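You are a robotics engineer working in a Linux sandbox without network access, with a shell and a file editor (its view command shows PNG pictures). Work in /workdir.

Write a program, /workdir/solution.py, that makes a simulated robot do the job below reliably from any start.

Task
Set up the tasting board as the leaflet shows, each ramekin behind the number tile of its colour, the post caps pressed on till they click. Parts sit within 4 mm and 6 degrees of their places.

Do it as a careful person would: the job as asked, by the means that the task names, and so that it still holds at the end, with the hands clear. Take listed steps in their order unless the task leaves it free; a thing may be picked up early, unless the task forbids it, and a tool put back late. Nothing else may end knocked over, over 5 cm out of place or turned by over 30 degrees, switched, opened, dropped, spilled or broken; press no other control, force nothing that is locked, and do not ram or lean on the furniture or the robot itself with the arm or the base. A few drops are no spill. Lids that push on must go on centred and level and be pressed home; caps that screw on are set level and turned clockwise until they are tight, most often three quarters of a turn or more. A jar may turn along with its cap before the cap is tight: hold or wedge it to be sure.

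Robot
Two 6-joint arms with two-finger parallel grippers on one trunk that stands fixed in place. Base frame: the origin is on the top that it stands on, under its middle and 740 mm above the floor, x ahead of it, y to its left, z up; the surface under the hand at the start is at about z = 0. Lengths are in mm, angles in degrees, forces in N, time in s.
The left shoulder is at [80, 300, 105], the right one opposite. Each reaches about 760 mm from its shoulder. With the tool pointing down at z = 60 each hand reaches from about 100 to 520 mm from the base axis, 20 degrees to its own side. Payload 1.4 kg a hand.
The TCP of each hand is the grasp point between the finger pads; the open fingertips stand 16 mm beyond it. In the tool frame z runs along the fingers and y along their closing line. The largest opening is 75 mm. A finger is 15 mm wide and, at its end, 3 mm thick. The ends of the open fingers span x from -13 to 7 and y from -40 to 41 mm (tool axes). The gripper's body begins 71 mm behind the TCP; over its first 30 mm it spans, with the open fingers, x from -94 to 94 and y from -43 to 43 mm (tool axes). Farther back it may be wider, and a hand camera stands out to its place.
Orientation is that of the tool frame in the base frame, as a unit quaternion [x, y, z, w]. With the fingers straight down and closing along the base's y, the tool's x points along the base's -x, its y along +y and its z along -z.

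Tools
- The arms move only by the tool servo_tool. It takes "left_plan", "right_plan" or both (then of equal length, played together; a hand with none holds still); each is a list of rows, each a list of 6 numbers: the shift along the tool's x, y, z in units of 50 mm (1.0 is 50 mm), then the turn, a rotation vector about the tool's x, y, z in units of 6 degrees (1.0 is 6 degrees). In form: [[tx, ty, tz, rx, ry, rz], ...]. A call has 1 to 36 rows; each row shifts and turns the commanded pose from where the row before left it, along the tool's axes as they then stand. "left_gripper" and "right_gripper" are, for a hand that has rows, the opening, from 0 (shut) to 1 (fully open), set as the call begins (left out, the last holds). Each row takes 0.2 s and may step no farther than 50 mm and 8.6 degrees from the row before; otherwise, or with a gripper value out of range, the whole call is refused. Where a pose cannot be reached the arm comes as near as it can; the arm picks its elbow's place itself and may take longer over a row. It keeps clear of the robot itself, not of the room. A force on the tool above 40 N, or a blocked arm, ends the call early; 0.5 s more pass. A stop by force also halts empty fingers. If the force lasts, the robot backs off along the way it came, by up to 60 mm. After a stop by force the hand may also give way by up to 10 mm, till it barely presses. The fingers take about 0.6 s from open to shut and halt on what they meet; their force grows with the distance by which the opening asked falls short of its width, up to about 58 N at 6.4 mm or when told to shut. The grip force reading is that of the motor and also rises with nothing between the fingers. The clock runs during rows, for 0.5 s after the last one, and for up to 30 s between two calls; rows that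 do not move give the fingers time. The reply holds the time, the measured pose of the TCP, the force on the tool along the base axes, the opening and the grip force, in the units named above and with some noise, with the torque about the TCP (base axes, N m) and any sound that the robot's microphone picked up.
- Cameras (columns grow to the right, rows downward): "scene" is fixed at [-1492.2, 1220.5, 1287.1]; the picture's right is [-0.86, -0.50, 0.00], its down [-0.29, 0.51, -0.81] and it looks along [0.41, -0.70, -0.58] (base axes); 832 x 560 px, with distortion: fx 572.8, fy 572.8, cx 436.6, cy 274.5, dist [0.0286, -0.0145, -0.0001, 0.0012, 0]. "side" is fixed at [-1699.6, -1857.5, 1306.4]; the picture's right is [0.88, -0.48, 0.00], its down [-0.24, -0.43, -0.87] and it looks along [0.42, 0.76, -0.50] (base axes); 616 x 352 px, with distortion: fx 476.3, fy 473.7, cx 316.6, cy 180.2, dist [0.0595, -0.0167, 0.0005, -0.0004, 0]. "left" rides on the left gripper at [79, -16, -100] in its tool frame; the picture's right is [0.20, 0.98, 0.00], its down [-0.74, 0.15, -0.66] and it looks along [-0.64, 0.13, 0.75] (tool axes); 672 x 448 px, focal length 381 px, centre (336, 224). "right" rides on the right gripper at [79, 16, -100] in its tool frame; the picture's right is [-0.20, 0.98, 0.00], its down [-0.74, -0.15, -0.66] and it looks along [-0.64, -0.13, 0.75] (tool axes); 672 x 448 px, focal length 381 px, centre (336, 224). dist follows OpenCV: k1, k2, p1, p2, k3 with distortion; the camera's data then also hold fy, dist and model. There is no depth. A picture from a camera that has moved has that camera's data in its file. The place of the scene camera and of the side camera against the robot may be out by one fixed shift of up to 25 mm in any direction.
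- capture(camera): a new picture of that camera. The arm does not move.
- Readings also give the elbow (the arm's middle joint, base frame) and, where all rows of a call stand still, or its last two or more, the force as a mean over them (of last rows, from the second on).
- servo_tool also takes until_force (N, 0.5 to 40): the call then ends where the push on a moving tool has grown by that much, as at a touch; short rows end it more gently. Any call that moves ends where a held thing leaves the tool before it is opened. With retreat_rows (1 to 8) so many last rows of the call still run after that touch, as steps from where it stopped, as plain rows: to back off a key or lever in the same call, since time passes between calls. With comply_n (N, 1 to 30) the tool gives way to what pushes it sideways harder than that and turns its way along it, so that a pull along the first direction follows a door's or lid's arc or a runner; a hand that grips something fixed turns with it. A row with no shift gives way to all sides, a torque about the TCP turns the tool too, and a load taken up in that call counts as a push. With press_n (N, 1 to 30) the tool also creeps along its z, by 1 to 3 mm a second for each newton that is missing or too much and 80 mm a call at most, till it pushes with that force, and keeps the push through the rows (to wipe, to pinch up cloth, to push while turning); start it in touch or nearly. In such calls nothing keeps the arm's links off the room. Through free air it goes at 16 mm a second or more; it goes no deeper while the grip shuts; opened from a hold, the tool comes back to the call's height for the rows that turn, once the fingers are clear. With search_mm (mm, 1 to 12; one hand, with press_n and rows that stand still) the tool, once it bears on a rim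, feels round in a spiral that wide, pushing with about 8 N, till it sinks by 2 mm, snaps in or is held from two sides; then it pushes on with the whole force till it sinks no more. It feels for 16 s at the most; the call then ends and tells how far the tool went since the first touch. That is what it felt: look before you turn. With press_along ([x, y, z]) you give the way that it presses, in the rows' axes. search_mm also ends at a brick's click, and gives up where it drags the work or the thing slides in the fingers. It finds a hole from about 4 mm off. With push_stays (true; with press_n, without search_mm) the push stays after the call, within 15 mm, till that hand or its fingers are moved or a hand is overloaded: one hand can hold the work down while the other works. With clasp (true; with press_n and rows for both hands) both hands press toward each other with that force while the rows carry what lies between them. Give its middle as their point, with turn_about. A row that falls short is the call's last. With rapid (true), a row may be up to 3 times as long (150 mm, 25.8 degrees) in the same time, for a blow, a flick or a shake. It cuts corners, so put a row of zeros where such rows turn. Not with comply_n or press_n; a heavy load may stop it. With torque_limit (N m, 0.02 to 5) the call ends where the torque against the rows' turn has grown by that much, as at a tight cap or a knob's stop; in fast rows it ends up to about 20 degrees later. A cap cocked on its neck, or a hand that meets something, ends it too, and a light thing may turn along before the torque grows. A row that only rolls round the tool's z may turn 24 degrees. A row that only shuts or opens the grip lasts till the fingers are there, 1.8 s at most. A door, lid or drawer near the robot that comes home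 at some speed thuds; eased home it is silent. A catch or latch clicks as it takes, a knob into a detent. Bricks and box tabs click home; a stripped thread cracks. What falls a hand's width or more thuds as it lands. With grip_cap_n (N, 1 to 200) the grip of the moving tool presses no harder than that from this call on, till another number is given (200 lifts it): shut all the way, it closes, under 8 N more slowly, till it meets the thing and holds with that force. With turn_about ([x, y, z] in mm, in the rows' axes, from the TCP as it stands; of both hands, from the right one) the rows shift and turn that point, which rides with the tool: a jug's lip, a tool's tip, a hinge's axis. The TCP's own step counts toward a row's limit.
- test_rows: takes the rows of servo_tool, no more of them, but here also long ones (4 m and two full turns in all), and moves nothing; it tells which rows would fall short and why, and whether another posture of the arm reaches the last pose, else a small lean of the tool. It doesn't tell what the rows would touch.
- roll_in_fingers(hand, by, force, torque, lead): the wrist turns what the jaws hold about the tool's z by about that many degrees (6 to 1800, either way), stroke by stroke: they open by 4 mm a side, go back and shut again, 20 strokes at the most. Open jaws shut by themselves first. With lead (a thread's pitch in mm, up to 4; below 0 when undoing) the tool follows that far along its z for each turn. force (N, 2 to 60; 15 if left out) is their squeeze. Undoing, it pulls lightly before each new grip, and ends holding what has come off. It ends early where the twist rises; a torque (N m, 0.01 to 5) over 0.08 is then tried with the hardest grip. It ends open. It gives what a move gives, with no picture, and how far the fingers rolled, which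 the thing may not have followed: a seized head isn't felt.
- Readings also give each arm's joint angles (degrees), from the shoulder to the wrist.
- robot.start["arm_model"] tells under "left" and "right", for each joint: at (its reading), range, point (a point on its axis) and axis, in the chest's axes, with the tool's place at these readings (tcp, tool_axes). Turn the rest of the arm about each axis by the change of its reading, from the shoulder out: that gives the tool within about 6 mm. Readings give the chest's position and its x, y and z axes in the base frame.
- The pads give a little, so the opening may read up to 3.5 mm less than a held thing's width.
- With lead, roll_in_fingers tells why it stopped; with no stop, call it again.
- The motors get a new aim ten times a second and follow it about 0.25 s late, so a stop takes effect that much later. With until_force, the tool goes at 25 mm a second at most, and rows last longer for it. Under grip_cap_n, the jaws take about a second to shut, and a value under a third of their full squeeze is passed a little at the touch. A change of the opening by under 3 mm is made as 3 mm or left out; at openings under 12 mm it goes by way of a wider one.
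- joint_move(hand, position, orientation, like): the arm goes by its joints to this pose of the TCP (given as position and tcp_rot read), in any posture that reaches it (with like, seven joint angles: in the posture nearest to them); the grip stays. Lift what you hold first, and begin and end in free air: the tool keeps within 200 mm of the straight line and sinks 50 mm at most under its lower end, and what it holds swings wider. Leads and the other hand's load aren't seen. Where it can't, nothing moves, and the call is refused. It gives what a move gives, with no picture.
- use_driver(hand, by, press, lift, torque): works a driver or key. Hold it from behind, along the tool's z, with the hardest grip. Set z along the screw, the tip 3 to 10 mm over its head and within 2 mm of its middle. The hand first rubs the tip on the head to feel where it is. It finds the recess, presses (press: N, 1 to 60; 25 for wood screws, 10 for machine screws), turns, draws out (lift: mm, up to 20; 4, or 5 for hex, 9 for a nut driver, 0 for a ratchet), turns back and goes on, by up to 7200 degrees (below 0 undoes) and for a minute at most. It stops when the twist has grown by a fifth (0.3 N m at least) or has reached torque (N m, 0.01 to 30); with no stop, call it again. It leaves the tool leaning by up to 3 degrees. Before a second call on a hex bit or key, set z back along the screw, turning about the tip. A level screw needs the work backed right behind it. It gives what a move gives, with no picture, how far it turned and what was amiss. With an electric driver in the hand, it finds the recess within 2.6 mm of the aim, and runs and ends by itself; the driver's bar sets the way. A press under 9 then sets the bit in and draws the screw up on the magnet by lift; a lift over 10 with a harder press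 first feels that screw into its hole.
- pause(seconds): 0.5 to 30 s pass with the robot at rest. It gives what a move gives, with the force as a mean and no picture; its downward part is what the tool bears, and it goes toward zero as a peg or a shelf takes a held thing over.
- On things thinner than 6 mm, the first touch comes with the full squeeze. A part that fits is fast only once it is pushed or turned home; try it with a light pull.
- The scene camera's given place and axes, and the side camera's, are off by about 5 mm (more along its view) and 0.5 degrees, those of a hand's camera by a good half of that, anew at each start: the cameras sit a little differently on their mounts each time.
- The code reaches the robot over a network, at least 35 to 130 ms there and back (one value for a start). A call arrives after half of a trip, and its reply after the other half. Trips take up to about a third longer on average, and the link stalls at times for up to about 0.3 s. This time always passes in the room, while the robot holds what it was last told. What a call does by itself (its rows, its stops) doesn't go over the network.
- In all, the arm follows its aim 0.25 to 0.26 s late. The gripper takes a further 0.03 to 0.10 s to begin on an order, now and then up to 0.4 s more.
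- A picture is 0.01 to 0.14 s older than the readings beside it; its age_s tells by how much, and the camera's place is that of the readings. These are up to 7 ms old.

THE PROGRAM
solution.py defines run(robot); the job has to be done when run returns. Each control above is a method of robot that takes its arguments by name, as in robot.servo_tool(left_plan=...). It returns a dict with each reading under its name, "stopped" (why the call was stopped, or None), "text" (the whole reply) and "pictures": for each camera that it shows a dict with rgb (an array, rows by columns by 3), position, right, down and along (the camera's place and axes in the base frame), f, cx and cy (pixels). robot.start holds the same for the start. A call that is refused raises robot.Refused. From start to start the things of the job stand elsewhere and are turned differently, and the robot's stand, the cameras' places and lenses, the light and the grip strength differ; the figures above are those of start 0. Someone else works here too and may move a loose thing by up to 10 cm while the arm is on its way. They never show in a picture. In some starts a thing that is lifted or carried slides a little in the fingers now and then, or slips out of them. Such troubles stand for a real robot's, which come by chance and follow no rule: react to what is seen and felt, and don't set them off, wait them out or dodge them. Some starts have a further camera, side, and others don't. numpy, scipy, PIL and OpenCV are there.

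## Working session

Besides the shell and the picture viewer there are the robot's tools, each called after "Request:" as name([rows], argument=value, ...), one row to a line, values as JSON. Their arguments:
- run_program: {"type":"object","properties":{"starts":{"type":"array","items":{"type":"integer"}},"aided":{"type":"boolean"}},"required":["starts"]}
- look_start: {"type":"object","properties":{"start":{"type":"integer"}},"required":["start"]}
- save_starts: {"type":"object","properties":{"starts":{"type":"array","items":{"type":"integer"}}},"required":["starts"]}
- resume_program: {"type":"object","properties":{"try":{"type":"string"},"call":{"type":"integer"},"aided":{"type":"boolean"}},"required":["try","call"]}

Start 0 reads:
t: 0.0
left_position: [397.8, 292.0, 114.3]
left_tcp_rot: [-0.004, 1.0, -0.009, -0.002]
left_ft_force: [-1.0, -0.1, -0.8]
left_ft_torque: [-0.02, 0.0, 0.06]
left_gripper_width: 75.1
left_finger_force: 0.0
left_joint angles: [0.7, 24.9, 0.0, 76.7, 78.7, 89.0, 1.2]
left_elbow: [191.1, 298.1, 343.9]
right_position: [401.0, -292.7, 121.9]
right_tcp_rot: [0.003, 1.0, 0.01, -0.003]
right_ft_force: [-0.1, 0.9, -0.5]
right_ft_torque: [0.04, -0.04, 0.0]
right_gripper_width: 75.1
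right_finger_force: 0.0
right_joint angles: [0.6, 25.7, 0.0, 73.7, 80.9, 88.9, 0.9]
right_elbow: [195.0, -299.0, 343.2]
chest position: [-0.1, 0.1, 104.9]
chest axes: [[1.0, 0.0, 0.0], [0.0, 1.0, 0.0], [0.0, 0.0, 1.0]]
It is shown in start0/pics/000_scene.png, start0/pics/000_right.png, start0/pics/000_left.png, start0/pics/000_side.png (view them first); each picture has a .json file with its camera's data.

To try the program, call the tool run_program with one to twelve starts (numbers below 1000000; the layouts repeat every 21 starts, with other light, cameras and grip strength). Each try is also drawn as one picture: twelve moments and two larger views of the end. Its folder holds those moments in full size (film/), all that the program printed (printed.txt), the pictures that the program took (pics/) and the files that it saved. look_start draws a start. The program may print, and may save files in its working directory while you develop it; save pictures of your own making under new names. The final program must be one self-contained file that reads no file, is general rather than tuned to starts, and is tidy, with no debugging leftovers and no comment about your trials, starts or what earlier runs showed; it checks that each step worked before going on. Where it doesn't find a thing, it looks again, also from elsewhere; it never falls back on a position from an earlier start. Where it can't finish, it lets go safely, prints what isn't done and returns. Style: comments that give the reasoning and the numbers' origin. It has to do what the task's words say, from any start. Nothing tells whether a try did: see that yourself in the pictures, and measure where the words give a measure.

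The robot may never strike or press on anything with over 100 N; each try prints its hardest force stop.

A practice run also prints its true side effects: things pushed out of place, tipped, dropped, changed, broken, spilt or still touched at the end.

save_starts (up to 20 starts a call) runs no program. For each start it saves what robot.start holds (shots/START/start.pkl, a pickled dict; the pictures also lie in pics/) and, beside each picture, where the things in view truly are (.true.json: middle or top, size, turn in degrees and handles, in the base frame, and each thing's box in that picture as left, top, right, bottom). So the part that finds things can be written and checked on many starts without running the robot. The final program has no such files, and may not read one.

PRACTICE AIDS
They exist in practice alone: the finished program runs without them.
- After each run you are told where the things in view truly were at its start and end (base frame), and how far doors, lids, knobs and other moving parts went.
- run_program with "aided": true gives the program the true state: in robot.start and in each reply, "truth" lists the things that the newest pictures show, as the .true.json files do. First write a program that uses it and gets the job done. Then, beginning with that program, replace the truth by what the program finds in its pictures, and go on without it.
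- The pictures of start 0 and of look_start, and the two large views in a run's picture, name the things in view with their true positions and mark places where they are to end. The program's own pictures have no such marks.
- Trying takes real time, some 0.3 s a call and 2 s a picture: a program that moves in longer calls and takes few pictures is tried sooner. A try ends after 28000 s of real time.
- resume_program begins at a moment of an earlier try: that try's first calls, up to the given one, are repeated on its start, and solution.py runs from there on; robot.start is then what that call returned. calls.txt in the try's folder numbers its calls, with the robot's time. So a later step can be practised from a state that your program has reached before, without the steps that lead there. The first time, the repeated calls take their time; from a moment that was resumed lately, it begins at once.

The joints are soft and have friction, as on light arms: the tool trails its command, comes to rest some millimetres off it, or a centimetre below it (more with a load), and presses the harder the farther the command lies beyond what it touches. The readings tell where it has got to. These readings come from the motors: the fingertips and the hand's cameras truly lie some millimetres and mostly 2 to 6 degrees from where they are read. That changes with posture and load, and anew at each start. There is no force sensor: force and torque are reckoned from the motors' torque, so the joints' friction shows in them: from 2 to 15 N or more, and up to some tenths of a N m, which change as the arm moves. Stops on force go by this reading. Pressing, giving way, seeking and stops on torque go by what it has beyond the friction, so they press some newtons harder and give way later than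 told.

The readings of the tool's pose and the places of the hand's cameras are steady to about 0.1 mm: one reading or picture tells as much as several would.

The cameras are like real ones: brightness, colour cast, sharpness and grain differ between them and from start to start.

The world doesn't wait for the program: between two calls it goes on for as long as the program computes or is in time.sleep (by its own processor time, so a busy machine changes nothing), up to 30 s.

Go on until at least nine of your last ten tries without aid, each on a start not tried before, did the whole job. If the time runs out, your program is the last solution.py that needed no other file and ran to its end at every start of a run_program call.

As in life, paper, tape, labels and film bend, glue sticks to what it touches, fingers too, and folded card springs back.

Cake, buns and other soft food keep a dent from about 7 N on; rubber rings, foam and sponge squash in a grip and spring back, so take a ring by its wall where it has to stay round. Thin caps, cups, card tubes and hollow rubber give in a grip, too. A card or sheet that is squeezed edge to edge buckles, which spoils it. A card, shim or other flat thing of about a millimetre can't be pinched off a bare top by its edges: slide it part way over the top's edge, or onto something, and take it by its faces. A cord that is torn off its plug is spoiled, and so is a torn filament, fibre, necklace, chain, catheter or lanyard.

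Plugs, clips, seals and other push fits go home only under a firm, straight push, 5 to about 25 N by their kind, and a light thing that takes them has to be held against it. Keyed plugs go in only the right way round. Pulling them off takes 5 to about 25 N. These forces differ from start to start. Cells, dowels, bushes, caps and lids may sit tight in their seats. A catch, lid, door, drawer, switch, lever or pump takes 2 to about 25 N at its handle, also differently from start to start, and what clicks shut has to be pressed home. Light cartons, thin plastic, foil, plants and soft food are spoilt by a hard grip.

```bash
cd /workdir; ls -laR . | head -60; for f in start0/pics/*.json; do echo $f; cat $f; echo; done; nproc; free -g; python3 -c "import cv2, numpy, scipy, sys; print(cv2.__version__, numpy.__version__, scipy.__version__, sys.version)"; pip list 2>/dev/null
```

```text
.:
total 16
drwxr-xr-x  4 agent agent 4096 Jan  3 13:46 .
drwxr-xr-x 22 root  root  4096 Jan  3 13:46 ..
drwxr-xr-x  2 agent agent 4096 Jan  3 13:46 pics
drwxr-xr-x  3 agent agent 4096 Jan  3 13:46 start0

./pics:
total 8
drwxr-xr-x 2 agent agent 4096 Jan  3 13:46 .
drwxr-xr-x 4 agent agent 4096 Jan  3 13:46 ..

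./start0:
total 12
drwxr-xr-x 3 agent agent 4096 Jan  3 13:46 .
drwxr-xr-x 4 agent agent 4096 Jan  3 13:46 ..
drwxr-xr-x 2 agent agent 4096 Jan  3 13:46 pics

./start0/pics:
total 1732
drwxr-xr-x 2 agent agent   4096 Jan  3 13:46 .
drwxr-xr-x 3 agent agent   4096 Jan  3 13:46 ..
-rw-r--r-- 1 agent agent    194 Jan  1  1970 000_left.json
-rw-r--r-- 1 agent agent 347751 Jan  1  1970 000_left.png
-rw-r--r-- 1 agent agent    196 Jan  1  1970 000_right.json
-rw-r--r-- 1 agent agent 352634 Jan  1  1970 000_right.png
-rw-r--r-- 1 agent agent    278 Jan  1  1970 000_scene.json
-rw-r--r-- 1 agent agent 657777 Jan  1  1970 000_scene.png
-rw-r--r-- 1 agent agent    278 Jan  1  1970 000_side.json
-rw-r--r-- 1 agent agent 383929 Jan  1  1970 000_side.png
start0/pics/000_left.json
{"position": [320.3, 277.2, 214.7], "right": [-0.2095, 0.9777, -0.0151], "down": [0.7424, 0.169, 0.6483], "along": [0.6364, 0.1246, -0.7612], "f": 381.0, "cx": 336.0, "cy": 224.0, "age_s": 0.04}
start0/pics/000_right.json
{"position": [322.8, -276.7, 223.5], "right": [0.211, 0.9773, 0.0191], "down": [0.7413, -0.1728, 0.6486], "along": [0.6372, -0.1228, -0.7609], "f": 381.0, "cx": 336.0, "cy": 224.0, "age_s": 0.048}
start0/pics/000_scene.json
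{"position": [-1492.2, 1220.5, 1287.1], "right": [-0.865, -0.5018, 0.0], "down": [-0.2933, 0.5055, -0.8114], "along": [0.4072, -0.7019, -0.5845], "f": 572.8, "cx": 436.6, "cy": 274.5, "fy": 572.8, "dist": [0.0286, -0.0145, -0.0001, 0.0012, 0], "model": "radial", "age_s": 0.019}
start0/pics/000_side.json
{"position": [-1699.6, -1857.5, 1306.4], "right": [0.877, -0.4805, 0.0], "down": [-0.2381, -0.4345, -0.8686], "along": [0.4174, 0.7618, -0.4955], "f": 476.3, "cx": 316.6, "cy": 180.2, "fy": 473.7, "dist": [0.0595, -0.0167, 0.0005, -0.0004, 0], "model": "radial", "age_s": 0.022}
2
               total        used        free      shared  buff/cache   available
Mem:               3           0           3           0           0           3
Swap:              0           0           0
4.12.0 2.3.5 1.16.1 3.13.15 (main, Aug  5 2026, 12:25:43) [GCC 15.3.0]
```

View /workdir/start0/pics/000_scene.png

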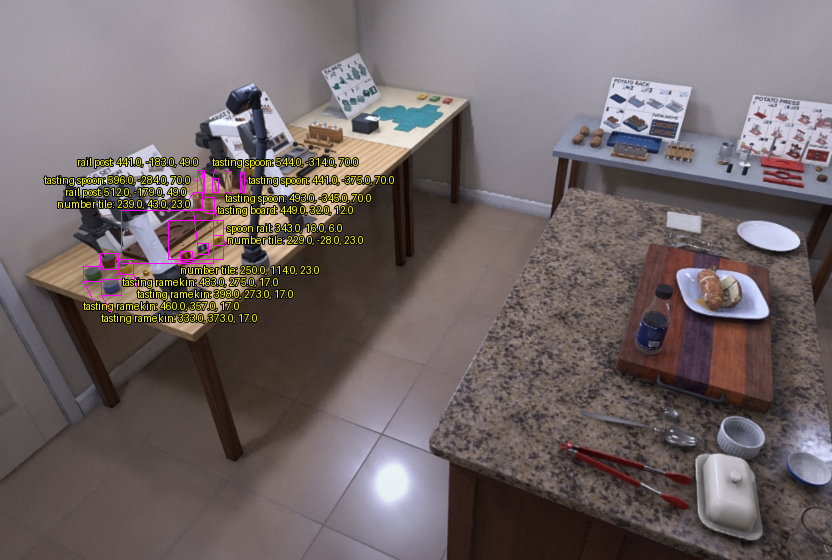

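View /workdir/start0/pics/000_right.png

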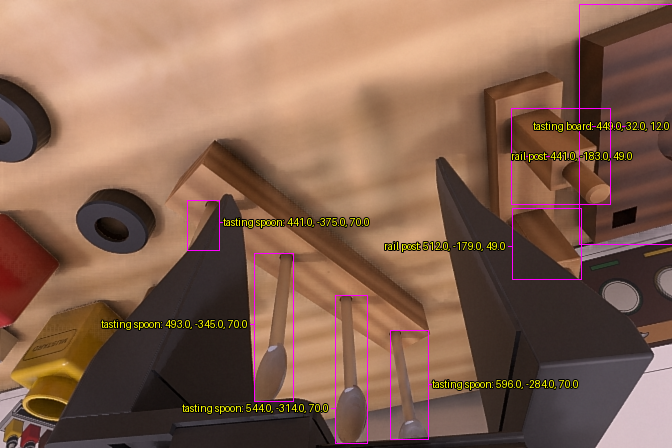

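View /workdir/start0/pics/000_left.png

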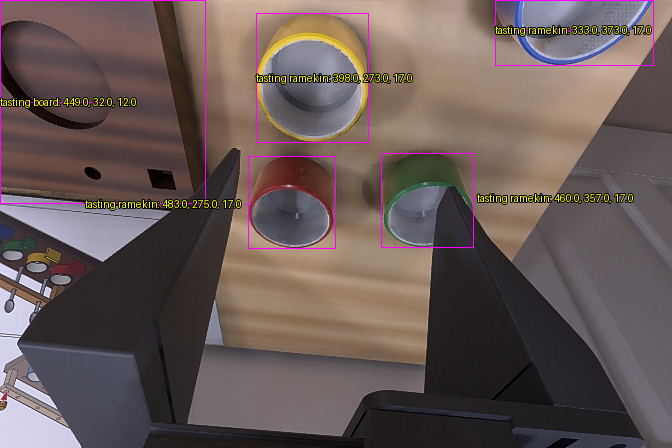

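View /workdir/start0/pics/000_side.png

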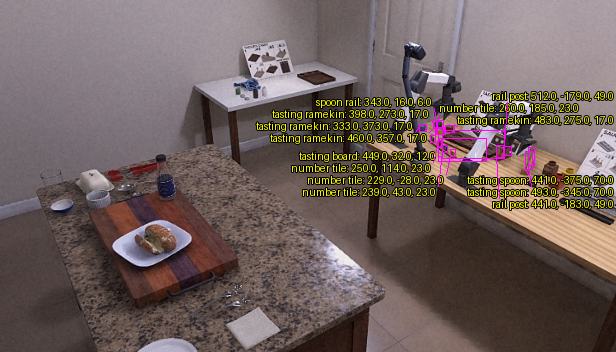

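Request:
save_starts(starts=[0,1,2,3,4,5,6,7,8,9,10,11,12,13,14,15,16,17,18,19])

```text
shots/0: start.pkl, pics/000_scene.true.json, pics/000_right.true.json, pics/000_left.true.json, pics/000_side.true.json
shots/1: start.pkl, pics/000_scene.true.json, pics/000_right.true.json, pics/000_left.true.json, pics/000_side.true.json
shots/2: start.pkl, pics/000_scene.true.json, pics/000_right.true.json, pics/000_left.true.json, pics/000_side.true.json
shots/3: start.pkl, pics/000_scene.true.json, pics/000_right.true.json, pics/000_left.true.json, pics/000_side.true.json
shots/4: start.pkl, pics/000_scene.true.json, pics/000_right.true.json, pics/000_left.true.json, pics/000_side.true.json
shots/5: start.pkl, pics/000_scene.true.json, pics/000_right.true.json, pics/000_left.true.json, pics/000_side.true.json
shots/6: start.pkl, pics/000_scene.true.json, pics/000_right.true.json, pics/000_left.true.json, pics/000_side.true.json
shots/7: start.pkl, pics/000_scene.true.json, pics/000_right.true.json, pics/000_left.true.json, pics/000_side.true.json
shots/8: start.pkl, pics/000_scene.true.json, pics/000_right.true.json, pics/000_left.true.json, pics/000_side.true.json
shots/9: start.pkl, pics/000_scene.true.json, pics/000_right.true.json, pics/000_left.true.json, pics/000_side.true.json
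shots/10: start.pkl, pics/000_scene.true.json, pics/000_right.true.json, pics/000_left.true.json, pics/000_side.true.json
shots/11: start.pkl, pics/000_scene.true.json, pics/000_right.true.json, pics/000_left.true.json, pics/000_side.true.json
shots/12: start.pkl, pics/000_scene.true.json, pics/000_right.true.json, pics/000_left.true.json, pics/000_side.true.json
shots/13: start.pkl, pics/000_scene.true.json, pics/000_right.true.json, pics/000_left.true.json, pics/000_side.true.json
shots/14: start.pkl, pics/000_scene.true.json, pics/000_right.true.json, pics/000_left.true.json, pics/000_side.true.json
shots/15: start.pkl, pics/000_scene.true.json, pics/000_right.true.json, pics/000_left.true.json, pics/000_side.true.json
shots/16: start.pkl, pics/000_scene.true.json, pics/000_right.true.json, pics/000_left.true.json, pics/000_side.true.json
shots/17: start.pkl, pics/000_scene.true.json, pics/000_right.true.json, pics/000_left.true.json, pics/000_side.true.json
shots/18: start.pkl, pics/000_scene.true.json, pics/000_right.true.json, pics/000_left.true.json, pics/000_side.true.json
shots/19: start.pkl, pics/000_scene.true.json, pics/000_right.true.json, pics/000_left.true.json, pics/000_side.true.json
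```

```bash
cd /workdir; ls -R shots/0; cat shots/0/pics/000_scene.true.json; echo; python3 -c "
import pickle
s=pickle.load(open('shots/0/start.pkl','rb'))
for k,v in s.items():
    if k=='pictures':
        for c,p in v.items(): print(c,{a:(b.shape if a=='rgb' else b) for a,b in p.items()})
    else: print(k,repr(v))
"
```

```text
shots/0:
pics
start.pkl

shots/0/pics:
000_left.json
000_left.png
000_left.true.json
000_right.json
000_right.png
000_right.true.json
000_scene.json
000_scene.png
000_scene.true.json
000_side.json
000_side.png
000_side.true.json
{"time_s": 0.0, "things": [{"name": "tasting board", "centre": [449.0, 32.0, 12.0], "size": [348.0, 140.0, 24.0], "yaw": -82.0, "tilt": 0, "foot_top_z": [0.0, 24.0], "box": [121, 210, 213, 263]}, {"name": "tasting ramekin", "centre": [483.0, 275.0, 17.0], "size": [54.0, 54.0, 34.0], "yaw": -99.0, "tilt": 0, "foot_top_z": [0.0, 34.0], "box": [100, 253, 118, 269]}, {"name": "number tile", "centre": [250.0, 114.0, 23.0], "size": [40.0, 6.0, 36.0], "yaw": -98.0, "tilt": 0, "foot_top_z": [5.0, 41.0], "box": [180, 251, 192, 261]}, {"name": "tasting spoon", "centre": [441.0, -375.0, 70.0], "size": [24.0, 8.0, 131.0], "yaw": -59.0, "tilt": 0, "foot_top_z": [5.0, 136.0], "box": [240, 172, 244, 192]}, {"name": "tasting ramekin", "centre": [398.0, 273.0, 17.0], "size": [54.0, 54.0, 34.0], "yaw": -71.0, "tilt": 0, "foot_top_z": [0.0, 34.0], "box": [115, 259, 133, 274]}, {"name": "number tile", "centre": [229.0, -28.0, 23.0], "size": [40.0, 6.0, 36.0], "yaw": -98.0, "tilt": 0, "foot_top_z": [5.0, 41.0], "box": [213, 235, 223, 245]}, {"name": "tasting spoon", "centre": [493.0, -345.0, 70.0], "size": [24.0, 8.0, 131.0], "yaw": -59.0, "tilt": 0, "foot_top_z": [5.0, 136.0], "box": [225, 171, 231, 192]}, {"name": "tasting ramekin", "centre":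 [460.0, 357.0, 17.0], "size": [54.0, 54.0, 34.0], "yaw": -81.0, "tilt": 0, "foot_top_z": [0.0, 34.0], "box": [83, 266, 103, 281]}, {"name": "number tile", "centre": [260.0, 185.0, 23.0], "size": [40.0, 6.0, 36.0], "yaw": -98.0, "tilt": 0, "foot_top_z": [5.0, 41.0]}, {"name": "tasting spoon", "centre": [544.0, -314.0, 70.0], "size": [24.0, 8.0, 131.0], "yaw": -59.0, "tilt": 0, "foot_top_z": [5.0, 136.0], "box": [212, 178, 218, 192]}, {"name": "tasting ramekin", "centre": [333.0, 373.0, 17.0], "size": [54.0, 54.0, 34.0], "yaw": -88.0, "tilt": 0, "foot_top_z": [0.0, 34.0], "box": [101, 279, 121, 295]}, {"name": "number tile", "centre": [239.0, 43.0, 23.0], "size": [40.0, 6.0, 36.0], "yaw": -98.0, "tilt": 0, "foot_top_z": [5.0, 41.0], "box": [197, 243, 208, 254]}, {"name": "tasting spoon", "centre": [596.0, -284.0, 70.0], "size": [24.0, 8.0, 131.0], "yaw": -59.0, "tilt": 0, "foot_top_z": [5.0, 136.0], "box": [197, 170, 204, 192]}, {"name": "rail post", "centre": [441.0, -183.0, 49.0], "size": [20.0, 20.0, 86.0], "yaw": -87.0, "tilt": 0, "foot_top_z": [6.0, 92.0], "box": [205, 197, 214, 213]}, {"name": "rail post", "centre": [512.0, -179.0, 49.0], "size": [20.0, 20.0, 86.0], "yaw": -87.0, "tilt": 0, "foot_top_z": [6.0, 92.0], "box": [193, 192, 202, 209]}, {"name": "spoon rail", "centre": [343.0, 16.0, 6.0], "size": [344.0, 24.0, 12.0], "yaw": -84.0, "tilt": 0, "foot_top_z": [0.0, 12.0], "box": [168, 220, 223, 259]}]}
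stopped None
text 't: 0.0\nleft_position: [397.8, 292.0, 114.3]\nleft_tcp_rot: [-0.004, 1.0, -0.009, -0.002]\nleft_ft_force: [-1.0, -0.1, -0.8]\nleft_ft_torque: [-0.02, 0.0, 0.06]\nleft_gripper_width: 75.1\nleft_finger_force: 0.0\nleft_joint angles: [0.7, 24.9, 0.0, 76.7, 78.7, 89.0, 1.2]\nleft_elbow: [191.1, 298.1, 343.9]\nright_position: [401.0, -292.7, 121.9]\nright_tcp_rot: [0.003, 1.0, 0.01, -0.003]\nright_ft_force: [-0.1, 0.9, -0.5]\nright_ft_torque: [0.04, -0.04, 0.0]\nright_gripper_width: 75.1\nright_finger_force: 0.0\nright_joint angles: [0.6, 25.7, 0.0, 73.7, 80.9, 88.9, 0.9]\nright_elbow: [195.0, -299.0, 343.2]\nchest position: [-0.1, 0.1, 104.9]\nchest axes: [[1.0, 0.0, 0.0], [0.0, 1.0, 0.0], [0.0, 0.0, 1.0]]'
t 0.0
left_position [397.8, 292.0, 114.3]
left_tcp_rot [-0.004, 1.0, -0.009, -0.002]
left_ft_force [-1.0, -0.1, -0.8]
left_ft_torque [-0.02, 0.0, 0.06]
left_gripper_width 75.1
left_finger_force 0.0
left_joint angles [0.7, 24.9, 0.0, 76.7, 78.7, 89.0, 1.2]
left_elbow [191.1, 298.1, 343.9]
right_position [401.0, -292.7, 121.9]
right_tcp_rot [0.003, 1.0, 0.01, -0.003]
right_ft_force [-0.1, 0.9, -0.5]
right_ft_torque [0.04, -0.04, 0.0]
right_gripper_width 75.1
right_finger_force 0.0
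right_joint angles [0.6, 25.7, 0.0, 73.7, 80.9, 88.9, 0.9]
right_elbow [195.0, -299.0, 343.2]
chest position [-0.1, 0.1, 104.9]
chest axes [[1.0, 0.0, 0.0], [0.0, 1.0, 0.0], [0.0, 0.0, 1.0]]
scene {'position': array([-1492.2,  1220.5,  1287.1]), 'right': array([-0.865 , -0.5018,  0.    ]), 'down': array([-0.2933,  0.5055, -0.8114]), 'along': array([ 0.4072, -0.7019, -0.5845]), 'f': 572.8, 'cx': 436.6, 'cy': 274.5, 'fy': 572.8, 'dist': array([ 0.0286, -0.0145, -0.0001,  0.0012,  0.    ]), 'model': 'radial', 'age_s': 0.019, 'rgb': (560, 832, 3)}
right {'position': array([ 322.8, -276.7,  223.5]), 'right': array([0.211 , 0.9773, 0.0191]), 'down': array([ 0.7413, -0.1728,  0.6486]), 'along': array([ 0.6372, -0.1228, -0.7609]), 'f': 381.0, 'cx': 336.0, 'cy': 224.0, 'age_s': 0.048, 'rgb': (448, 672, 3)}
left {'position': array([320.3, 277.2, 214.7]), 'right': array([-0.2095,  0.9777, -0.0151]), 'down': array([0.7424, 0.169 , 0.6483]), 'along': array([ 0.6364,  0.1246, -0.7612]), 'f': 381.0, 'cx': 336.0, 'cy': 224.0, 'age_s': 0.04, 'rgb': (448, 672, 3)}
side {'position': array([-1699.6, -1857.5,  1306.4]), 'right': array([ 0.877 , -0.4805,  0.    ]), 'down': array([-0.2381, -0.4345, -0.8686]), 'along': array([ 0.4174,  0.7618, -0.4955]), 'f': 476.3, 'cx': 316.6, 'cy': 180.2, 'fy': 473.7, 'dist': array([ 0.0595, -0.0167,  0.0005, -0.0004,  0.    ]), 'model': 'radial', 'age_s': 0.022, 'rgb': (352, 616, 3)}
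arm_model {'left': {'at': [0.71, 24.91, 0.0, 76.67, 78.75, 88.95, 1.16], 'range': [[-148.0, 173.0], [-88.0, 118.0], [0.0, 0.0], [2.0, 175.0], [-88.0, 88.0], [2.0, 178.0], [-118.0, 118.0]], 'point': [[60.0, 300.0, -40.9], [80.0, 299.7, 0.0], [80.0, 299.7, 0.0], [191.2, 298.3, 239.5], [443.2, 295.2, 249.1], [482.3, 294.7, 174.9], [442.6, 294.6, 139.8]], 'axis': [[0.0, 0.0, -1.0], [0.0124, 0.9999, 0.0], [0.0, 0.0, 0.0], [0.0124, 0.9999, 0.0], [0.0124, 0.9999, 0.0], [0.9999, -0.0124, -0.0057], [0.0059, 0.0182, 0.9998]], 'slides': [False, False, False, False, False, False, False], 'tcp': [397.8, 291.9, 9.1], 'tool_axes': [[-1.0, -0.0077, 0.0061], [-0.0078, 0.9998, -0.0182], [-0.0059, -0.0182, -0.9998]]}, 'right': {'at': [0.55, 25.71, 0.0, 73.7, 80.85, 88.88, 0.95], 'range': [[-148.0, 173.0], [-88.0, 118.0], [0.0, 0.0], [2.0, 175.0], [-88.0, 88.0], [2.0, 178.0], [-118.0, 118.0]], 'point': [[60.0, -300.0, -40.9], [80.0, -299.8, 0.0], [80.0, -299.8, 0.0], [194.5, -298.7, 237.9], [446.0, -296.3, 257.0], [485.2, -295.9, 182.8], [445.5, -295.6, 147.7]], 'axis': [[0.0, 0.0, 1.0], [-0.0096, 1.0, 0.0], [0.0, 0.0, 0.0], [-0.0096, 1.0, 0.0], [-0.0096, 1.0, 0.0], [-0.9999, -0.0096, 0.0046], [-0.0048, 0.0195, -0.9998]], 'slides': [False, False, False, False, False, False, False], 'tcp': [400.9, -292.7, 17.0], 'tool_axes': [[-1.0, 0.0069, 0.0049], [0.007, 0.9998, 0.0194], [-0.0048, 0.0195, -0.9998]]}}
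```

Request:
save_starts(starts=[20])

```text
shots/20: start.pkl, pics/000_scene.true.json, pics/000_right.true.json, pics/000_left.true.json, pics/000_side.true.json
```

```bash
cd /workdir; mkdir -p dev view; cat > dev/truth.py <<'E'
import json,glob,pickle
def truth(s):
    out=[]
    for f in sorted(glob.glob(f'/workdir/shots/{s}/pics/*.true.json')):
        for t in json.load(open(f))['things']:
            if not any(o['name']==t['name'] and o['centre']==t['centre'] for o in out): out.append(t)
    return out
if __name__=='__main__':
    for s in range(21):
        st=pickle.load(open(f'/workdir/shots/{s}/start.pkl','rb'))
        print('==',s,[k for k in ('scene','side','left','right') if k in st], st['left_position'],st['right_position'], st['scene']['position'], st['scene']['rgb'].shape, st['left']['rgb'].shape, st['left']['f'])
        T=truth(s)
        for n in sorted(set(t['name'] for t in T)):
            L=[t for t in T if t['name']==n]
            print('  ',n,L[0]['size'],L[0]['foot_top_z'],' '.join('(%d,%d,%d|%d)'%(*t['centre'],t['yaw']) for t in L))
E
python3 dev/truth.py
```

```text
Traceback (most recent call last):
  File "/workdir/dev/truth.py", line 11, in <module>
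    print('==',s,[k for k in ('scene','side','left','right') if k in st], st['left_position'],st['right_position'], st['scene']['position'], st['scene']['rgb'].shape, st['left']['rgb'].shape, st['left']['f'])
                                                                                                                    ~~^^^^^^^^^
KeyError: 'scene'
```

```bash
cd /workdir; python3 - <<'E'
import pickle
s=pickle.load(open('shots/0/start.pkl','rb'))
print(s.keys())
E
sed -i "s/st\['scene'\]/st['pictures']['scene']/g; s/st\['left'\]/st['pictures']['left']/g; s/if k in st\]/if k in st['pictures']]/" dev/truth.py; python3 dev/truth.py
```

```text
dict_keys(['stopped', 'text', 't', 'left_position', 'left_tcp_rot', 'left_ft_force', 'left_ft_torque', 'left_gripper_width', 'left_finger_force', 'left_joint angles', 'left_elbow', 'right_position', 'right_tcp_rot', 'right_ft_force', 'right_ft_torque', 'right_gripper_width', 'right_finger_force', 'right_joint angles', 'right_elbow', 'chest position', 'chest axes', 'pictures', 'arm_model'])
== 0 ['scene', 'side', 'left', 'right'] [397.8, 292.0, 114.3] [401.0, -292.7, 121.9] [-1492.2  1220.5  1287.1] (560, 832, 3) (448, 672, 3) 381.0
   number tile [40.0, 6.0, 36.0] [5.0, 41.0] (250,114,23|-98) (229,-28,23|-98) (260,185,23|-98) (239,43,23|-98)
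   rail post [20.0, 20.0, 86.0] [6.0, 92.0] (441,-183,49|-87) (512,-179,49|-87)
   spoon rail [344.0, 24.0, 12.0] [0.0, 12.0] (343,16,6|-84)
   tasting board [348.0, 140.0, 24.0] [0.0, 24.0] (449,32,12|-82)
   tasting ramekin [54.0, 54.0, 34.0] [0.0, 34.0] (483,275,17|-99) (398,273,17|-71) (460,357,17|-81) (333,373,17|-88)
   tasting spoon [24.0, 8.0, 131.0] [5.0, 136.0] (441,-375,70|-59) (493,-345,70|-59) (544,-314,70|-59) (596,-284,70|-59)
== 1 ['scene', 'side', 'left', 'right'] [400.2, 291.1, 116.6] [398.8, -292.0, 122.7] [-1638.6  -996.6  1490.9] (560, 832, 3) (448, 672, 3) 381.0
   number tile [40.0, 6.0, 36.0] [5.0, 41.0] (300,62,23|-107) (258,-76,23|-107) (321,131,23|-107) (279,-7,23|-107)
   rail post [20.0, 20.0, 86.0] [6.0, 92.0] (372,-283,49|-123) (432,-322,49|-123)
   spoon rail [344.0, 24.0, 12.0] [0.0, 12.0] (182,125,6|-116)
   tasting board [348.0, 140.0, 24.0] [0.0, 24.0] (432,-46,12|-102)
   tasting ramekin [54.0, 54.0, 34.0] [0.0, 34.0] (539,176,17|-91) (414,192,17|-101) (585,284,17|-86) (471,301,17|-65)
   tasting spoon [24.0, 8.0, 131.0] [5.0, 136.0] (418,-393,70|-118) (471,-421,70|-118) (524,-448,70|-118) (578,-476,70|-118)
== 2 ['scene', 'side', 'left', 'right'] [399.6, 292.7, 115.9] [399.0, -292.2, 122.6] [-732.7 1420.7 1588.2] (560, 832, 3) (448, 672, 3) 381.0
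   number tile [40.0, 6.0, 36.0] [5.0, 41.0] (277,-89,23|-110) (228,-225,23|-110) (301,-21,23|-110) (253,-157,23|-110)
   rail post [20.0, 20.0, 86.0] [6.0, 92.0] (320,-370,49|-94) (392,-374,49|-94)
   spoon rail [344.0, 24.0, 12.0] [0.0, 12.0] (197,84,6|-103)
   tasting board [348.0, 140.0, 24.0] [0.0, 24.0] (428,-105,12|-99)
   tasting ramekin [54.0, 54.0, 34.0] [0.0, 34.0] (502,129,17|-128) (389,138,17|-101) (555,237,17|-104) (451,243,17|-106)
   tasting spoon [24.0, 8.0, 131.0] [5.0, 136.0] (200,-449,70|-93) (259,-452,70|-93) (319,-456,70|-93) (379,-459,70|-93)
== 3 ['scene', 'side', 'left', 'right'] [398.3, 292.4, 114.2] [400.5, -292.6, 121.8] [-1594.4  -572.   1133.7] (560, 832, 3) (448, 672, 3) 381.0
   number tile [40.0, 6.0, 36.0] [5.0, 41.0] (330,118,23|-106) (290,-20,23|-106) (350,187,23|-106) (310,49,23|-106)
   rail post [20.0, 20.0, 86.0] [6.0, 92.0] (372,-100,49|-104) (442,-117,49|-104)
   spoon rail [344.0, 24.0, 12.0] [0.0, 12.0] (221,81,6|72)
   tasting board [348.0, 140.0, 24.0] [0.0, 24.0] (471,95,12|-100)
   tasting ramekin [54.0, 54.0, 34.0] [0.0, 34.0] (560,329,17|-100) (327,297,17|-133) (684,395,17|-110) (463,431,17|-66)
   tasting spoon [24.0, 8.0, 131.0] [5.0, 136.0] (293,-181,70|-98) (352,-190,70|-98) (412,-198,70|-98) (471,-206,70|-98)
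== 4 ['scene', 'side', 'left', 'right'] [187.9, 629.3, 108.2] [399.5, -292.5, 122.3] [ -959.2 -1171.7  1499.8] (560, 832, 3) (448, 672, 3) 381.0
   number tile [40.0, 6.0, 36.0] [5.0, 41.0] (231,251,23|-83) (249,108,23|-83) (222,323,23|-83) (240,180,23|-83)
   rail post [20.0, 20.0, 86.0] [6.0, 92.0] (339,-41,49|-91) (411,-42,49|-91)
   spoon rail [344.0, 24.0, 12.0] [0.0, 12.0] (334,192,6|-97)
   tasting board [348.0, 140.0, 24.0] [0.0, 24.0] (441,168,12|-98)
   tasting ramekin [54.0, 54.0, 34.0] [0.0, 34.0] (504,416,17|-103) (411,420,17|-112) (589,499,17|-107) (438,517,17|-91)
   tasting spoon [24.0, 8.0, 131.0] [5.0, 136.0] (273,-109,70|-128) (320,-147,70|-128) (367,-184,70|-128) (414,-221,70|-128)
== 5 ['scene', 'side', 'left', 'right'] [399.2, 291.3, 113.0] [398.9, -297.6, 126.3] [-1262.6 -1555.2  1151. ] (560, 832, 3) (448, 672, 3) 381.0
   number tile [40.0, 6.0, 36.0] [5.0, 41.0] (226,-34,23|-107) (247,35,23|-107) (204,-103,23|-107)
   post cap [21.0, 21.0, 18.0] [0.0, 18.0] (260,219,9|-88)
   rail post [20.0, 20.0, 86.0] [6.0, 92.0] (314,-212,49|-128) (371,-256,49|-128)
   spoon rail [344.0, 24.0, 12.0] [0.0, 12.0] (298,21,6|-93)
   tasting board [348.0, 140.0, 24.0] [0.0, 24.0] (412,14,12|-93)
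   tasting ramekin [54.0, 54.0, 34.0] [0.0, 34.0] (465,253,17|-74) (349,247,17|-63) (478,360,17|-86) (384,361,17|-98)
   tasting spoon [24.0, 8.0, 131.0] [5.0, 136.0] (324,-327,70|-102) (383,-340,70|-102) (442,-352,70|-102) (500,-365,70|-102)
== 6 ['scene', 'side', 'left', 'right'] [399.9, 291.4, 115.1] [398.5, -292.7, 122.4] [-1276.9  1302.1  1116.6] (560, 832, 3) (448, 672, 3) 381.0
   number tile [40.0, 6.0, 36.0] [5.0, 41.0] (283,86,23|-107) (242,-52,23|-107) (262,17,23|-107)
   post cap [21.0, 21.0, 18.0] [0.0, 18.0] (319,239,9|-133)
   rail post [20.0, 20.0, 86.0] [6.0, 92.0] (244,-216,49|-92) (316,-218,49|-92)
   spoon rail [344.0, 24.0, 12.0] [0.0, 12.0] (325,12,6|-100)
   tasting board [348.0, 140.0, 24.0] [0.0, 24.0] (440,-16,12|-106)
   tasting ramekin [54.0, 54.0, 34.0] [0.0, 34.0] (526,213,17|-107) (433,215,17|-103) (631,251,17|-132) (523,302,17|-80)
   tasting spoon [24.0, 8.0, 131.0] [5.0, 136.0] (231,-369,70|-89) (291,-368,70|-89) (350,-367,70|-89) (410,-366,70|-89)
== 7 ['scene', 'side', 'left', 'right'] [398.9, 291.5, 108.0] [399.6, -292.5, 122.1] [-549.8 1054.3 1387.3] (560, 832, 3) (448, 672, 3) 381.0
   number tile [40.0, 6.0, 36.0] [5.0, 41.0] (210,0,23|-98) (190,-143,23|-98) (220,71,23|-98) (200,-71,23|-98)
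   rail post [20.0, 20.0, 86.0] [6.0, 92.0] (335,-293,49|-96) (406,-301,49|-96)
   spoon rail [344.0, 24.0, 12.0] [0.0, 12.0] (108,-41,6|95)
   tasting board [348.0, 140.0, 24.0] [0.0, 24.0] (334,-21,12|-92)
   tasting ramekin [54.0, 54.0, 34.0] [0.0, 34.0] (390,204,17|-92) (301,211,17|-94) (434,309,17|-66) (285,300,17|-85)
   tasting spoon [24.0, 8.0, 131.0] [5.0, 136.0] (339,-400,70|-86) (399,-395,70|-86) (459,-391,70|-86) (519,-386,70|-86)
== 8 ['scene', 'side', 'left', 'right'] [399.9, 292.8, 124.3] [399.0, -290.5, 123.8] [-1004.8  1154.6  1338.5] (560, 832, 3) (448, 672, 3) 381.0
   number tile [40.0, 6.0, 36.0] [5.0, 41.0] (201,26,23|-94) (191,-118,23|-94) (205,98,23|-94) (196,-46,23|-94)
   rail post [20.0, 20.0, 86.0] [6.0, 92.0] (283,-205,49|-94) (355,-209,49|-94)
   spoon rail [344.0, 24.0, 12.0] [0.0, 12.0] (249,64,6|-93)
   tasting board [348.0, 140.0, 24.0] [0.0, 24.0] (362,23,12|-90)
   tasting ramekin [54.0, 54.0, 34.0] [0.0, 34.0] (414,266,17|-92) (334,273,17|-115) (513,350,17|-124) (411,363,17|-62)
   tasting spoon [24.0, 8.0, 131.0] [5.0, 136.0] (255,-367,70|-63) (310,-341,70|-63) (363,-312,70|-63) (417,-288,70|-3)
== 9 ['scene', 'side', 'left', 'right'] [398.7, 292.6, 114.0] [281.0, -439.7, 119.5] [-1729.3  1077.9  1167.8] (560, 832, 3) (448, 672, 3) 381.0
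   number tile [40.0, 6.0, 36.0] [5.0, 41.0] (256,-20,23|-85) (270,-163,23|-85) (249,52,23|-85) (263,-91,23|-85)
   rail post [20.0, 20.0, 86.0] [6.0, 92.0] (423,-195,49|-97) (495,-203,49|-97)
   spoon rail [344.0, 24.0, 12.0] [0.0, 12.0] (309,14,6|-77)
   tasting board [348.0, 140.0, 24.0] [0.0, 24.0] (444,54,12|-77)
   tasting ramekin [54.0, 54.0, 34.0] [0.0, 34.0] (436,287,17|-79) (352,274,17|-73) (479,381,17|-86) (311,379,17|-82)
   tasting spoon [24.0, 8.0, 131.0] [5.0, 136.0] (357,-388,70|-50) (403,-349,70|-50) (449,-310,70|-50) (494,-271,70|-50)
== 10 ['scene', 'side', 'left', 'right'] [400.0, 291.3, 111.7] [400.6, -291.9, 121.4] [ 569.6  -87.9 1378.9] (560, 832, 3) (448, 672, 3) 381.0
   number tile [40.0, 6.0, 36.0] [5.0, 41.0] (244,73,23|-88) (248,-71,23|-88) (242,145,23|-88) (246,1,23|-88)
   rail post [20.0, 20.0, 86.0] [6.0, 92.0] (332,-269,49|-99) (403,-280,49|-99)
   spoon rail [344.0, 24.0, 12.0] [0.0, 12.0] (318,-30,6|-99)
   tasting board [348.0, 140.0, 24.0] [0.0, 24.0] (445,-30,12|-91)
   tasting ramekin [54.0, 54.0, 34.0] [0.0, 34.0] (502,216,17|-91) (414,206,17|144) (525,305,17|-92) (377,326,17|-81)
   tasting spoon [24.0, 8.0, 131.0] [5.0, 136.0] (417,-370,70|-105) (475,-386,70|-105) (533,-401,70|-105) (590,-417,70|-105)
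== 11 ['scene', 'side', 'left', 'right'] [396.2, 292.0, 120.7] [389.1, -219.0, 122.1] [-1555.3   524.   1275.3] (560, 832, 3) (448, 672, 3) 381.0
   number tile [40.0, 6.0, 36.0] [5.0, 41.0] (227,48,23|-99) (204,-95,23|-99) (239,119,23|-99) (216,-23,23|-99)
   rail post [20.0, 20.0, 86.0] [6.0, 92.0] (424,-249,49|-63) (488,-216,49|-63)
   spoon rail [344.0, 24.0, 12.0] [0.0, 12.0] (325,-1,6|-79)
   tasting board [348.0, 140.0, 24.0] [0.0, 24.0] (425,42,12|-78)
   tasting ramekin [54.0, 54.0, 34.0] [0.0, 34.0] (413,279,17|-93) (295,244,17|-67) (489,387,17|-98) (351,351,17|-63)
   tasting spoon [24.0, 8.0, 131.0] [5.0, 136.0] (344,-341,70|-91) (404,-342,70|-91) (464,-342,70|-91) (524,-343,70|-91)
== 12 ['scene', 'side', 'left', 'right'] [398.8, 295.2, 114.5] [399.8, -292.4, 122.0] [-904.   953.  1471.6] (560, 832, 3) (448, 672, 3) 381.0
   number tile [40.0, 6.0, 36.0] [5.0, 41.0] (210,-34,23|-89) (212,-178,23|-89) (209,38,23|-89) (211,-106,23|-89)
   rail post [20.0, 20.0, 86.0] [6.0, 92.0] (323,-263,49|-118) (386,-297,49|-118)
   spoon rail [344.0, 24.0, 12.0] [0.0, 12.0] (276,-5,6|-90)
   tasting board [348.0, 140.0, 24.0] [0.0, 24.0] (405,-18,12|-96)
   tasting ramekin [54.0, 54.0, 34.0] [0.0, 34.0] (453,228,17|-93) (376,214,17|-78) (491,316,17|-129) (397,338,17|-77)
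   tasting spoon [24.0, 8.0, 131.0] [5.0, 136.0] (324,-377,70|-100) (384,-387,70|-100) (443,-398,70|-100) (502,-409,70|-100)
== 13 ['scene', 'side', 'left', 'right'] [398.8, 292.1, 114.0] [400.2, -292.4, 123.1] [-1552.3   394.5  1325.1] (560, 832, 3) (448, 672, 3) 381.0
   number tile [40.0, 6.0, 36.0] [5.0, 41.0] (217,44,23|-92) (212,-100,23|-92) (220,116,23|-92) (214,-28,23|-92)
   rail post [20.0, 20.0, 86.0] [6.0, 92.0] (390,-239,49|-58) (451,-201,49|-58)
   spoon rail [344.0, 24.0, 12.0] [0.0, 12.0] (319,-12,6|-75)
   tasting board [348.0, 140.0, 24.0] [0.0, 24.0] (435,34,12|-76)
   tasting ramekin [54.0, 54.0, 34.0] [0.0, 34.0] (389,274,17|-75) (308,253,17|-71) (436,395,17|-45) (276,347,17|-79)
   tasting spoon [24.0, 8.0, 131.0] [5.0, 136.0] (363,-321,70|-78) (422,-302,70|-8) (480,-297,70|-78) (539,-285,70|-78)
== 14 ['scene', 'side', 'left', 'right'] [398.9, 292.7, 119.9] [400.8, -291.2, 121.8] [-415.8  918.8 1408.5] (560, 832, 3) (448, 672, 3) 381.0
   number tile [40.0, 6.0, 36.0] [5.0, 41.0] (231,121,23|-81) (253,-21,23|-81) (242,50,23|-81)
   post cap [21.0, 21.0, 18.0] [0.0, 18.0] (232,265,9|-86)
   rail post [20.0, 20.0, 86.0] [6.0, 92.0] (368,-229,49|-69) (435,-203,49|-69)
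   spoon rail [344.0, 24.0, 12.0] [0.0, 12.0] (316,10,6|-80)
   tasting board [348.0, 140.0, 24.0] [0.0, 24.0] (440,37,12|-75)
   tasting ramekin [54.0, 54.0, 34.0] [0.0, 34.0] (439,313,17|-80) (328,251,17|-83) (524,406,17|-57) (340,351,17|-98)
   tasting spoon [24.0, 8.0, 131.0] [5.0, 136.0] (450,-364,70|-59) (502,-333,70|-59) (553,-302,70|-59) (604,-271,70|-59)
== 15 ['scene', 'side', 'left', 'right'] [399.4, 292.3, 115.6] [388.7, -218.5, 123.0] [-1829.7  1549.5  1408.9] (560, 832, 3) (448, 672, 3) 381.0
   number tile [40.0, 6.0, 36.0] [5.0, 41.0] (269,-77,23|-99) (247,-219,23|-99) (280,-6,23|-99) (258,-148,23|-99)
   rail post [20.0, 20.0, 86.0] [6.0, 92.0] (346,-212,49|-101) (417,-225,49|-101)
   spoon rail [344.0, 24.0, 12.0] [0.0, 12.0] (341,19,6|-89)
   tasting board [348.0, 140.0, 24.0] [0.0, 24.0] (446,11,12|-90)
   tasting ramekin [54.0, 54.0, 34.0] [0.0, 34.0] (457,259,17|-91) (365,254,17|-89) (535,287,17|-71) (393,336,17|-107)
   tasting spoon [24.0, 8.0, 131.0] [5.0, 136.0] (284,-387,70|-67) (339,-363,70|-67) (394,-339,70|-67) (449,-315,70|-67)
== 16 ['scene', 'side', 'left', 'right'] [399.3, 292.7, 116.2] [398.4, -293.9, 122.8] [-732.5  828.7 1522.1] (560, 832, 3) (448, 672, 3) 381.0
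   number tile [40.0, 6.0, 36.0] [5.0, 41.0] (323,31,23|-85) (336,-112,23|-85) (316,103,23|-85) (330,-40,23|-85)
   rail post [20.0, 20.0, 86.0] [6.0, 92.0] (435,-187,49|-81) (506,-176,49|-81)
   spoon rail [344.0, 24.0, 12.0] [0.0, 12.0] (173,-40,6|-66)
   tasting board [348.0, 140.0, 24.0] [0.0, 24.0] (442,33,12|-78)
   tasting ramekin [54.0, 54.0, 34.0] [0.0, 34.0] (437,319,17|-79) (257,168,17|-78) (560,437,17|-103) (365,268,17|-104)
   tasting spoon [24.0, 8.0, 131.0] [5.0, 136.0] (355,-324,70|-65) (410,-299,70|0) (464,-273,70|-65) (518,-247,70|-65)
== 17 ['scene', 'side', 'left', 'right'] [396.1, 291.6, 117.8] [398.0, -292.6, 125.4] [-1152.2  1459.3  1086.2] (560, 832, 3) (448, 672, 3) 381.0
   number tile [40.0, 6.0, 36.0] [5.0, 41.0] (304,142,23|-121) (229,19,23|-121) (341,204,23|-121) (267,80,23|-121)
   rail post [20.0, 20.0, 86.0] [6.0, 92.0] (346,-128,49|-109) (414,-152,49|-109)
   spoon rail [344.0, 24.0, 12.0] [0.0, 12.0] (381,108,6|-103)
   tasting board [348.0, 140.0, 24.0] [0.0, 24.0] (484,70,12|-107)
   tasting ramekin [54.0, 54.0, 34.0] [0.0, 34.0] (584,300,17|-111) (470,325,17|-98) (602,414,17|84) (515,396,17|-113)
   tasting spoon [24.0, 8.0, 131.0] [5.0, 136.0] (279,-182,70|-116) (333,-209,70|-116) (386,-236,70|-116) (439,-266,70|-117)
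== 18 ['scene', 'side', 'left', 'right'] [399.9, 292.2, 113.7] [400.0, -291.8, 124.2] [-2024.   1346.1  1406. ] (560, 832, 3) (448, 672, 3) 381.0
   number tile [40.0, 6.0, 36.0] [5.0, 41.0] (258,74,23|-83) (276,-68,23|-83) (248,146,23|-83) (267,3,23|-83)
   rail post [20.0, 20.0, 86.0] [6.0, 92.0] (419,-185,49|-83) (490,-176,49|-83)
   spoon rail [344.0, 24.0, 12.0] [0.0, 12.0] (126,31,6|-98)
   tasting board [348.0, 140.0, 24.0] [0.0, 24.0] (401,32,12|-78)
   tasting ramekin [54.0, 54.0, 34.0] [0.0, 34.0] (486,325,17|-83) (404,264,17|-77) (438,429,17|-91) (313,318,17|-79)
   tasting spoon [24.0, 8.0, 131.0] [5.0, 136.0] (377,-253,70|-110) (433,-273,70|-110) (490,-293,70|-110) (546,-313,70|-110)
== 19 ['scene', 'side', 'left', 'right'] [398.5, 292.8, 115.4] [398.9, -291.9, 122.3] [-1312.6  1255.2  1368.3] (560, 832, 3) (448, 672, 3) 381.0
   number tile [40.0, 6.0, 36.0] [5.0, 41.0] (273,34,23|-83) (290,-109,23|-83) (264,106,23|-83) (282,-37,23|-83)
   rail post [20.0, 20.0, 86.0] [6.0, 92.0] (431,-198,49|-98) (502,-207,49|-98)
   spoon rail [344.0, 24.0, 12.0] [0.0, 12.0] (241,-119,6|97)
   tasting board [348.0, 140.0, 24.0] [0.0, 24.0] (418,25,12|-76)
   tasting ramekin [54.0, 54.0, 34.0] [0.0, 34.0] (560,273,17|-111) (417,254,17|-91) (514,356,17|-103) (350,355,17|-100)
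   tasting spoon [24.0, 8.0, 131.0] [5.0, 136.0] (448,-375,70|-73) (505,-358,70|-73) (563,-341,70|-73) (620,-324,70|-73)
== 20 ['scene', 'side', 'left', 'right'] [399.5, 292.0, 118.6] [388.7, -218.3, 124.3] [-1048.2 -1606.3  1425.7] (560, 832, 3) (448, 672, 3) 381.0
   number tile [40.0, 6.0, 36.0] [5.0, 41.0] (232,76,23|-89) (234,-68,23|-89) (231,148,23|-89) (233,4,23|-89)
   rail post [20.0, 20.0, 86.0] [6.0, 92.0] (396,-248,49|-92) (468,-251,49|-92)
   spoon rail [344.0, 24.0, 12.0] [0.0, 12.0] (306,17,6|-86)
   tasting board [348.0, 140.0, 24.0] [0.0, 24.0] (423,-33,12|-86)
   tasting ramekin [54.0, 54.0, 34.0] [0.0, 34.0] (489,257,17|-87) (373,198,17|-72) (503,363,17|-98) (330,306,17|-83)
   tasting spoon [24.0, 8.0, 131.0] [5.0, 136.0] (346,-330,70|-87) (406,-327,70|-87) (465,-324,70|-87) (525,-322,70|-87)
```

```bash
cd /workdir; python3 - <<'E'
import pickle,cv2,numpy as np
def g(s,c): return pickle.load(open(f'shots/{s}/start.pkl','rb'))['pictures'][c]['rgb'][:,:,::-1]
cv2.imwrite('view/a.png',cv2.resize(g(10,'scene'),None,fx=2,fy=2,interpolation=cv2.INTER_CUBIC))
rows=[np.hstack([g(s,'left')[::-1,::-1],g(s,'right')[::-1,::-1]]) for s in (5,11,14)]
cv2.imwrite('view/b.png',np.vstack(rows))
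E
```

```text
(no output)
```

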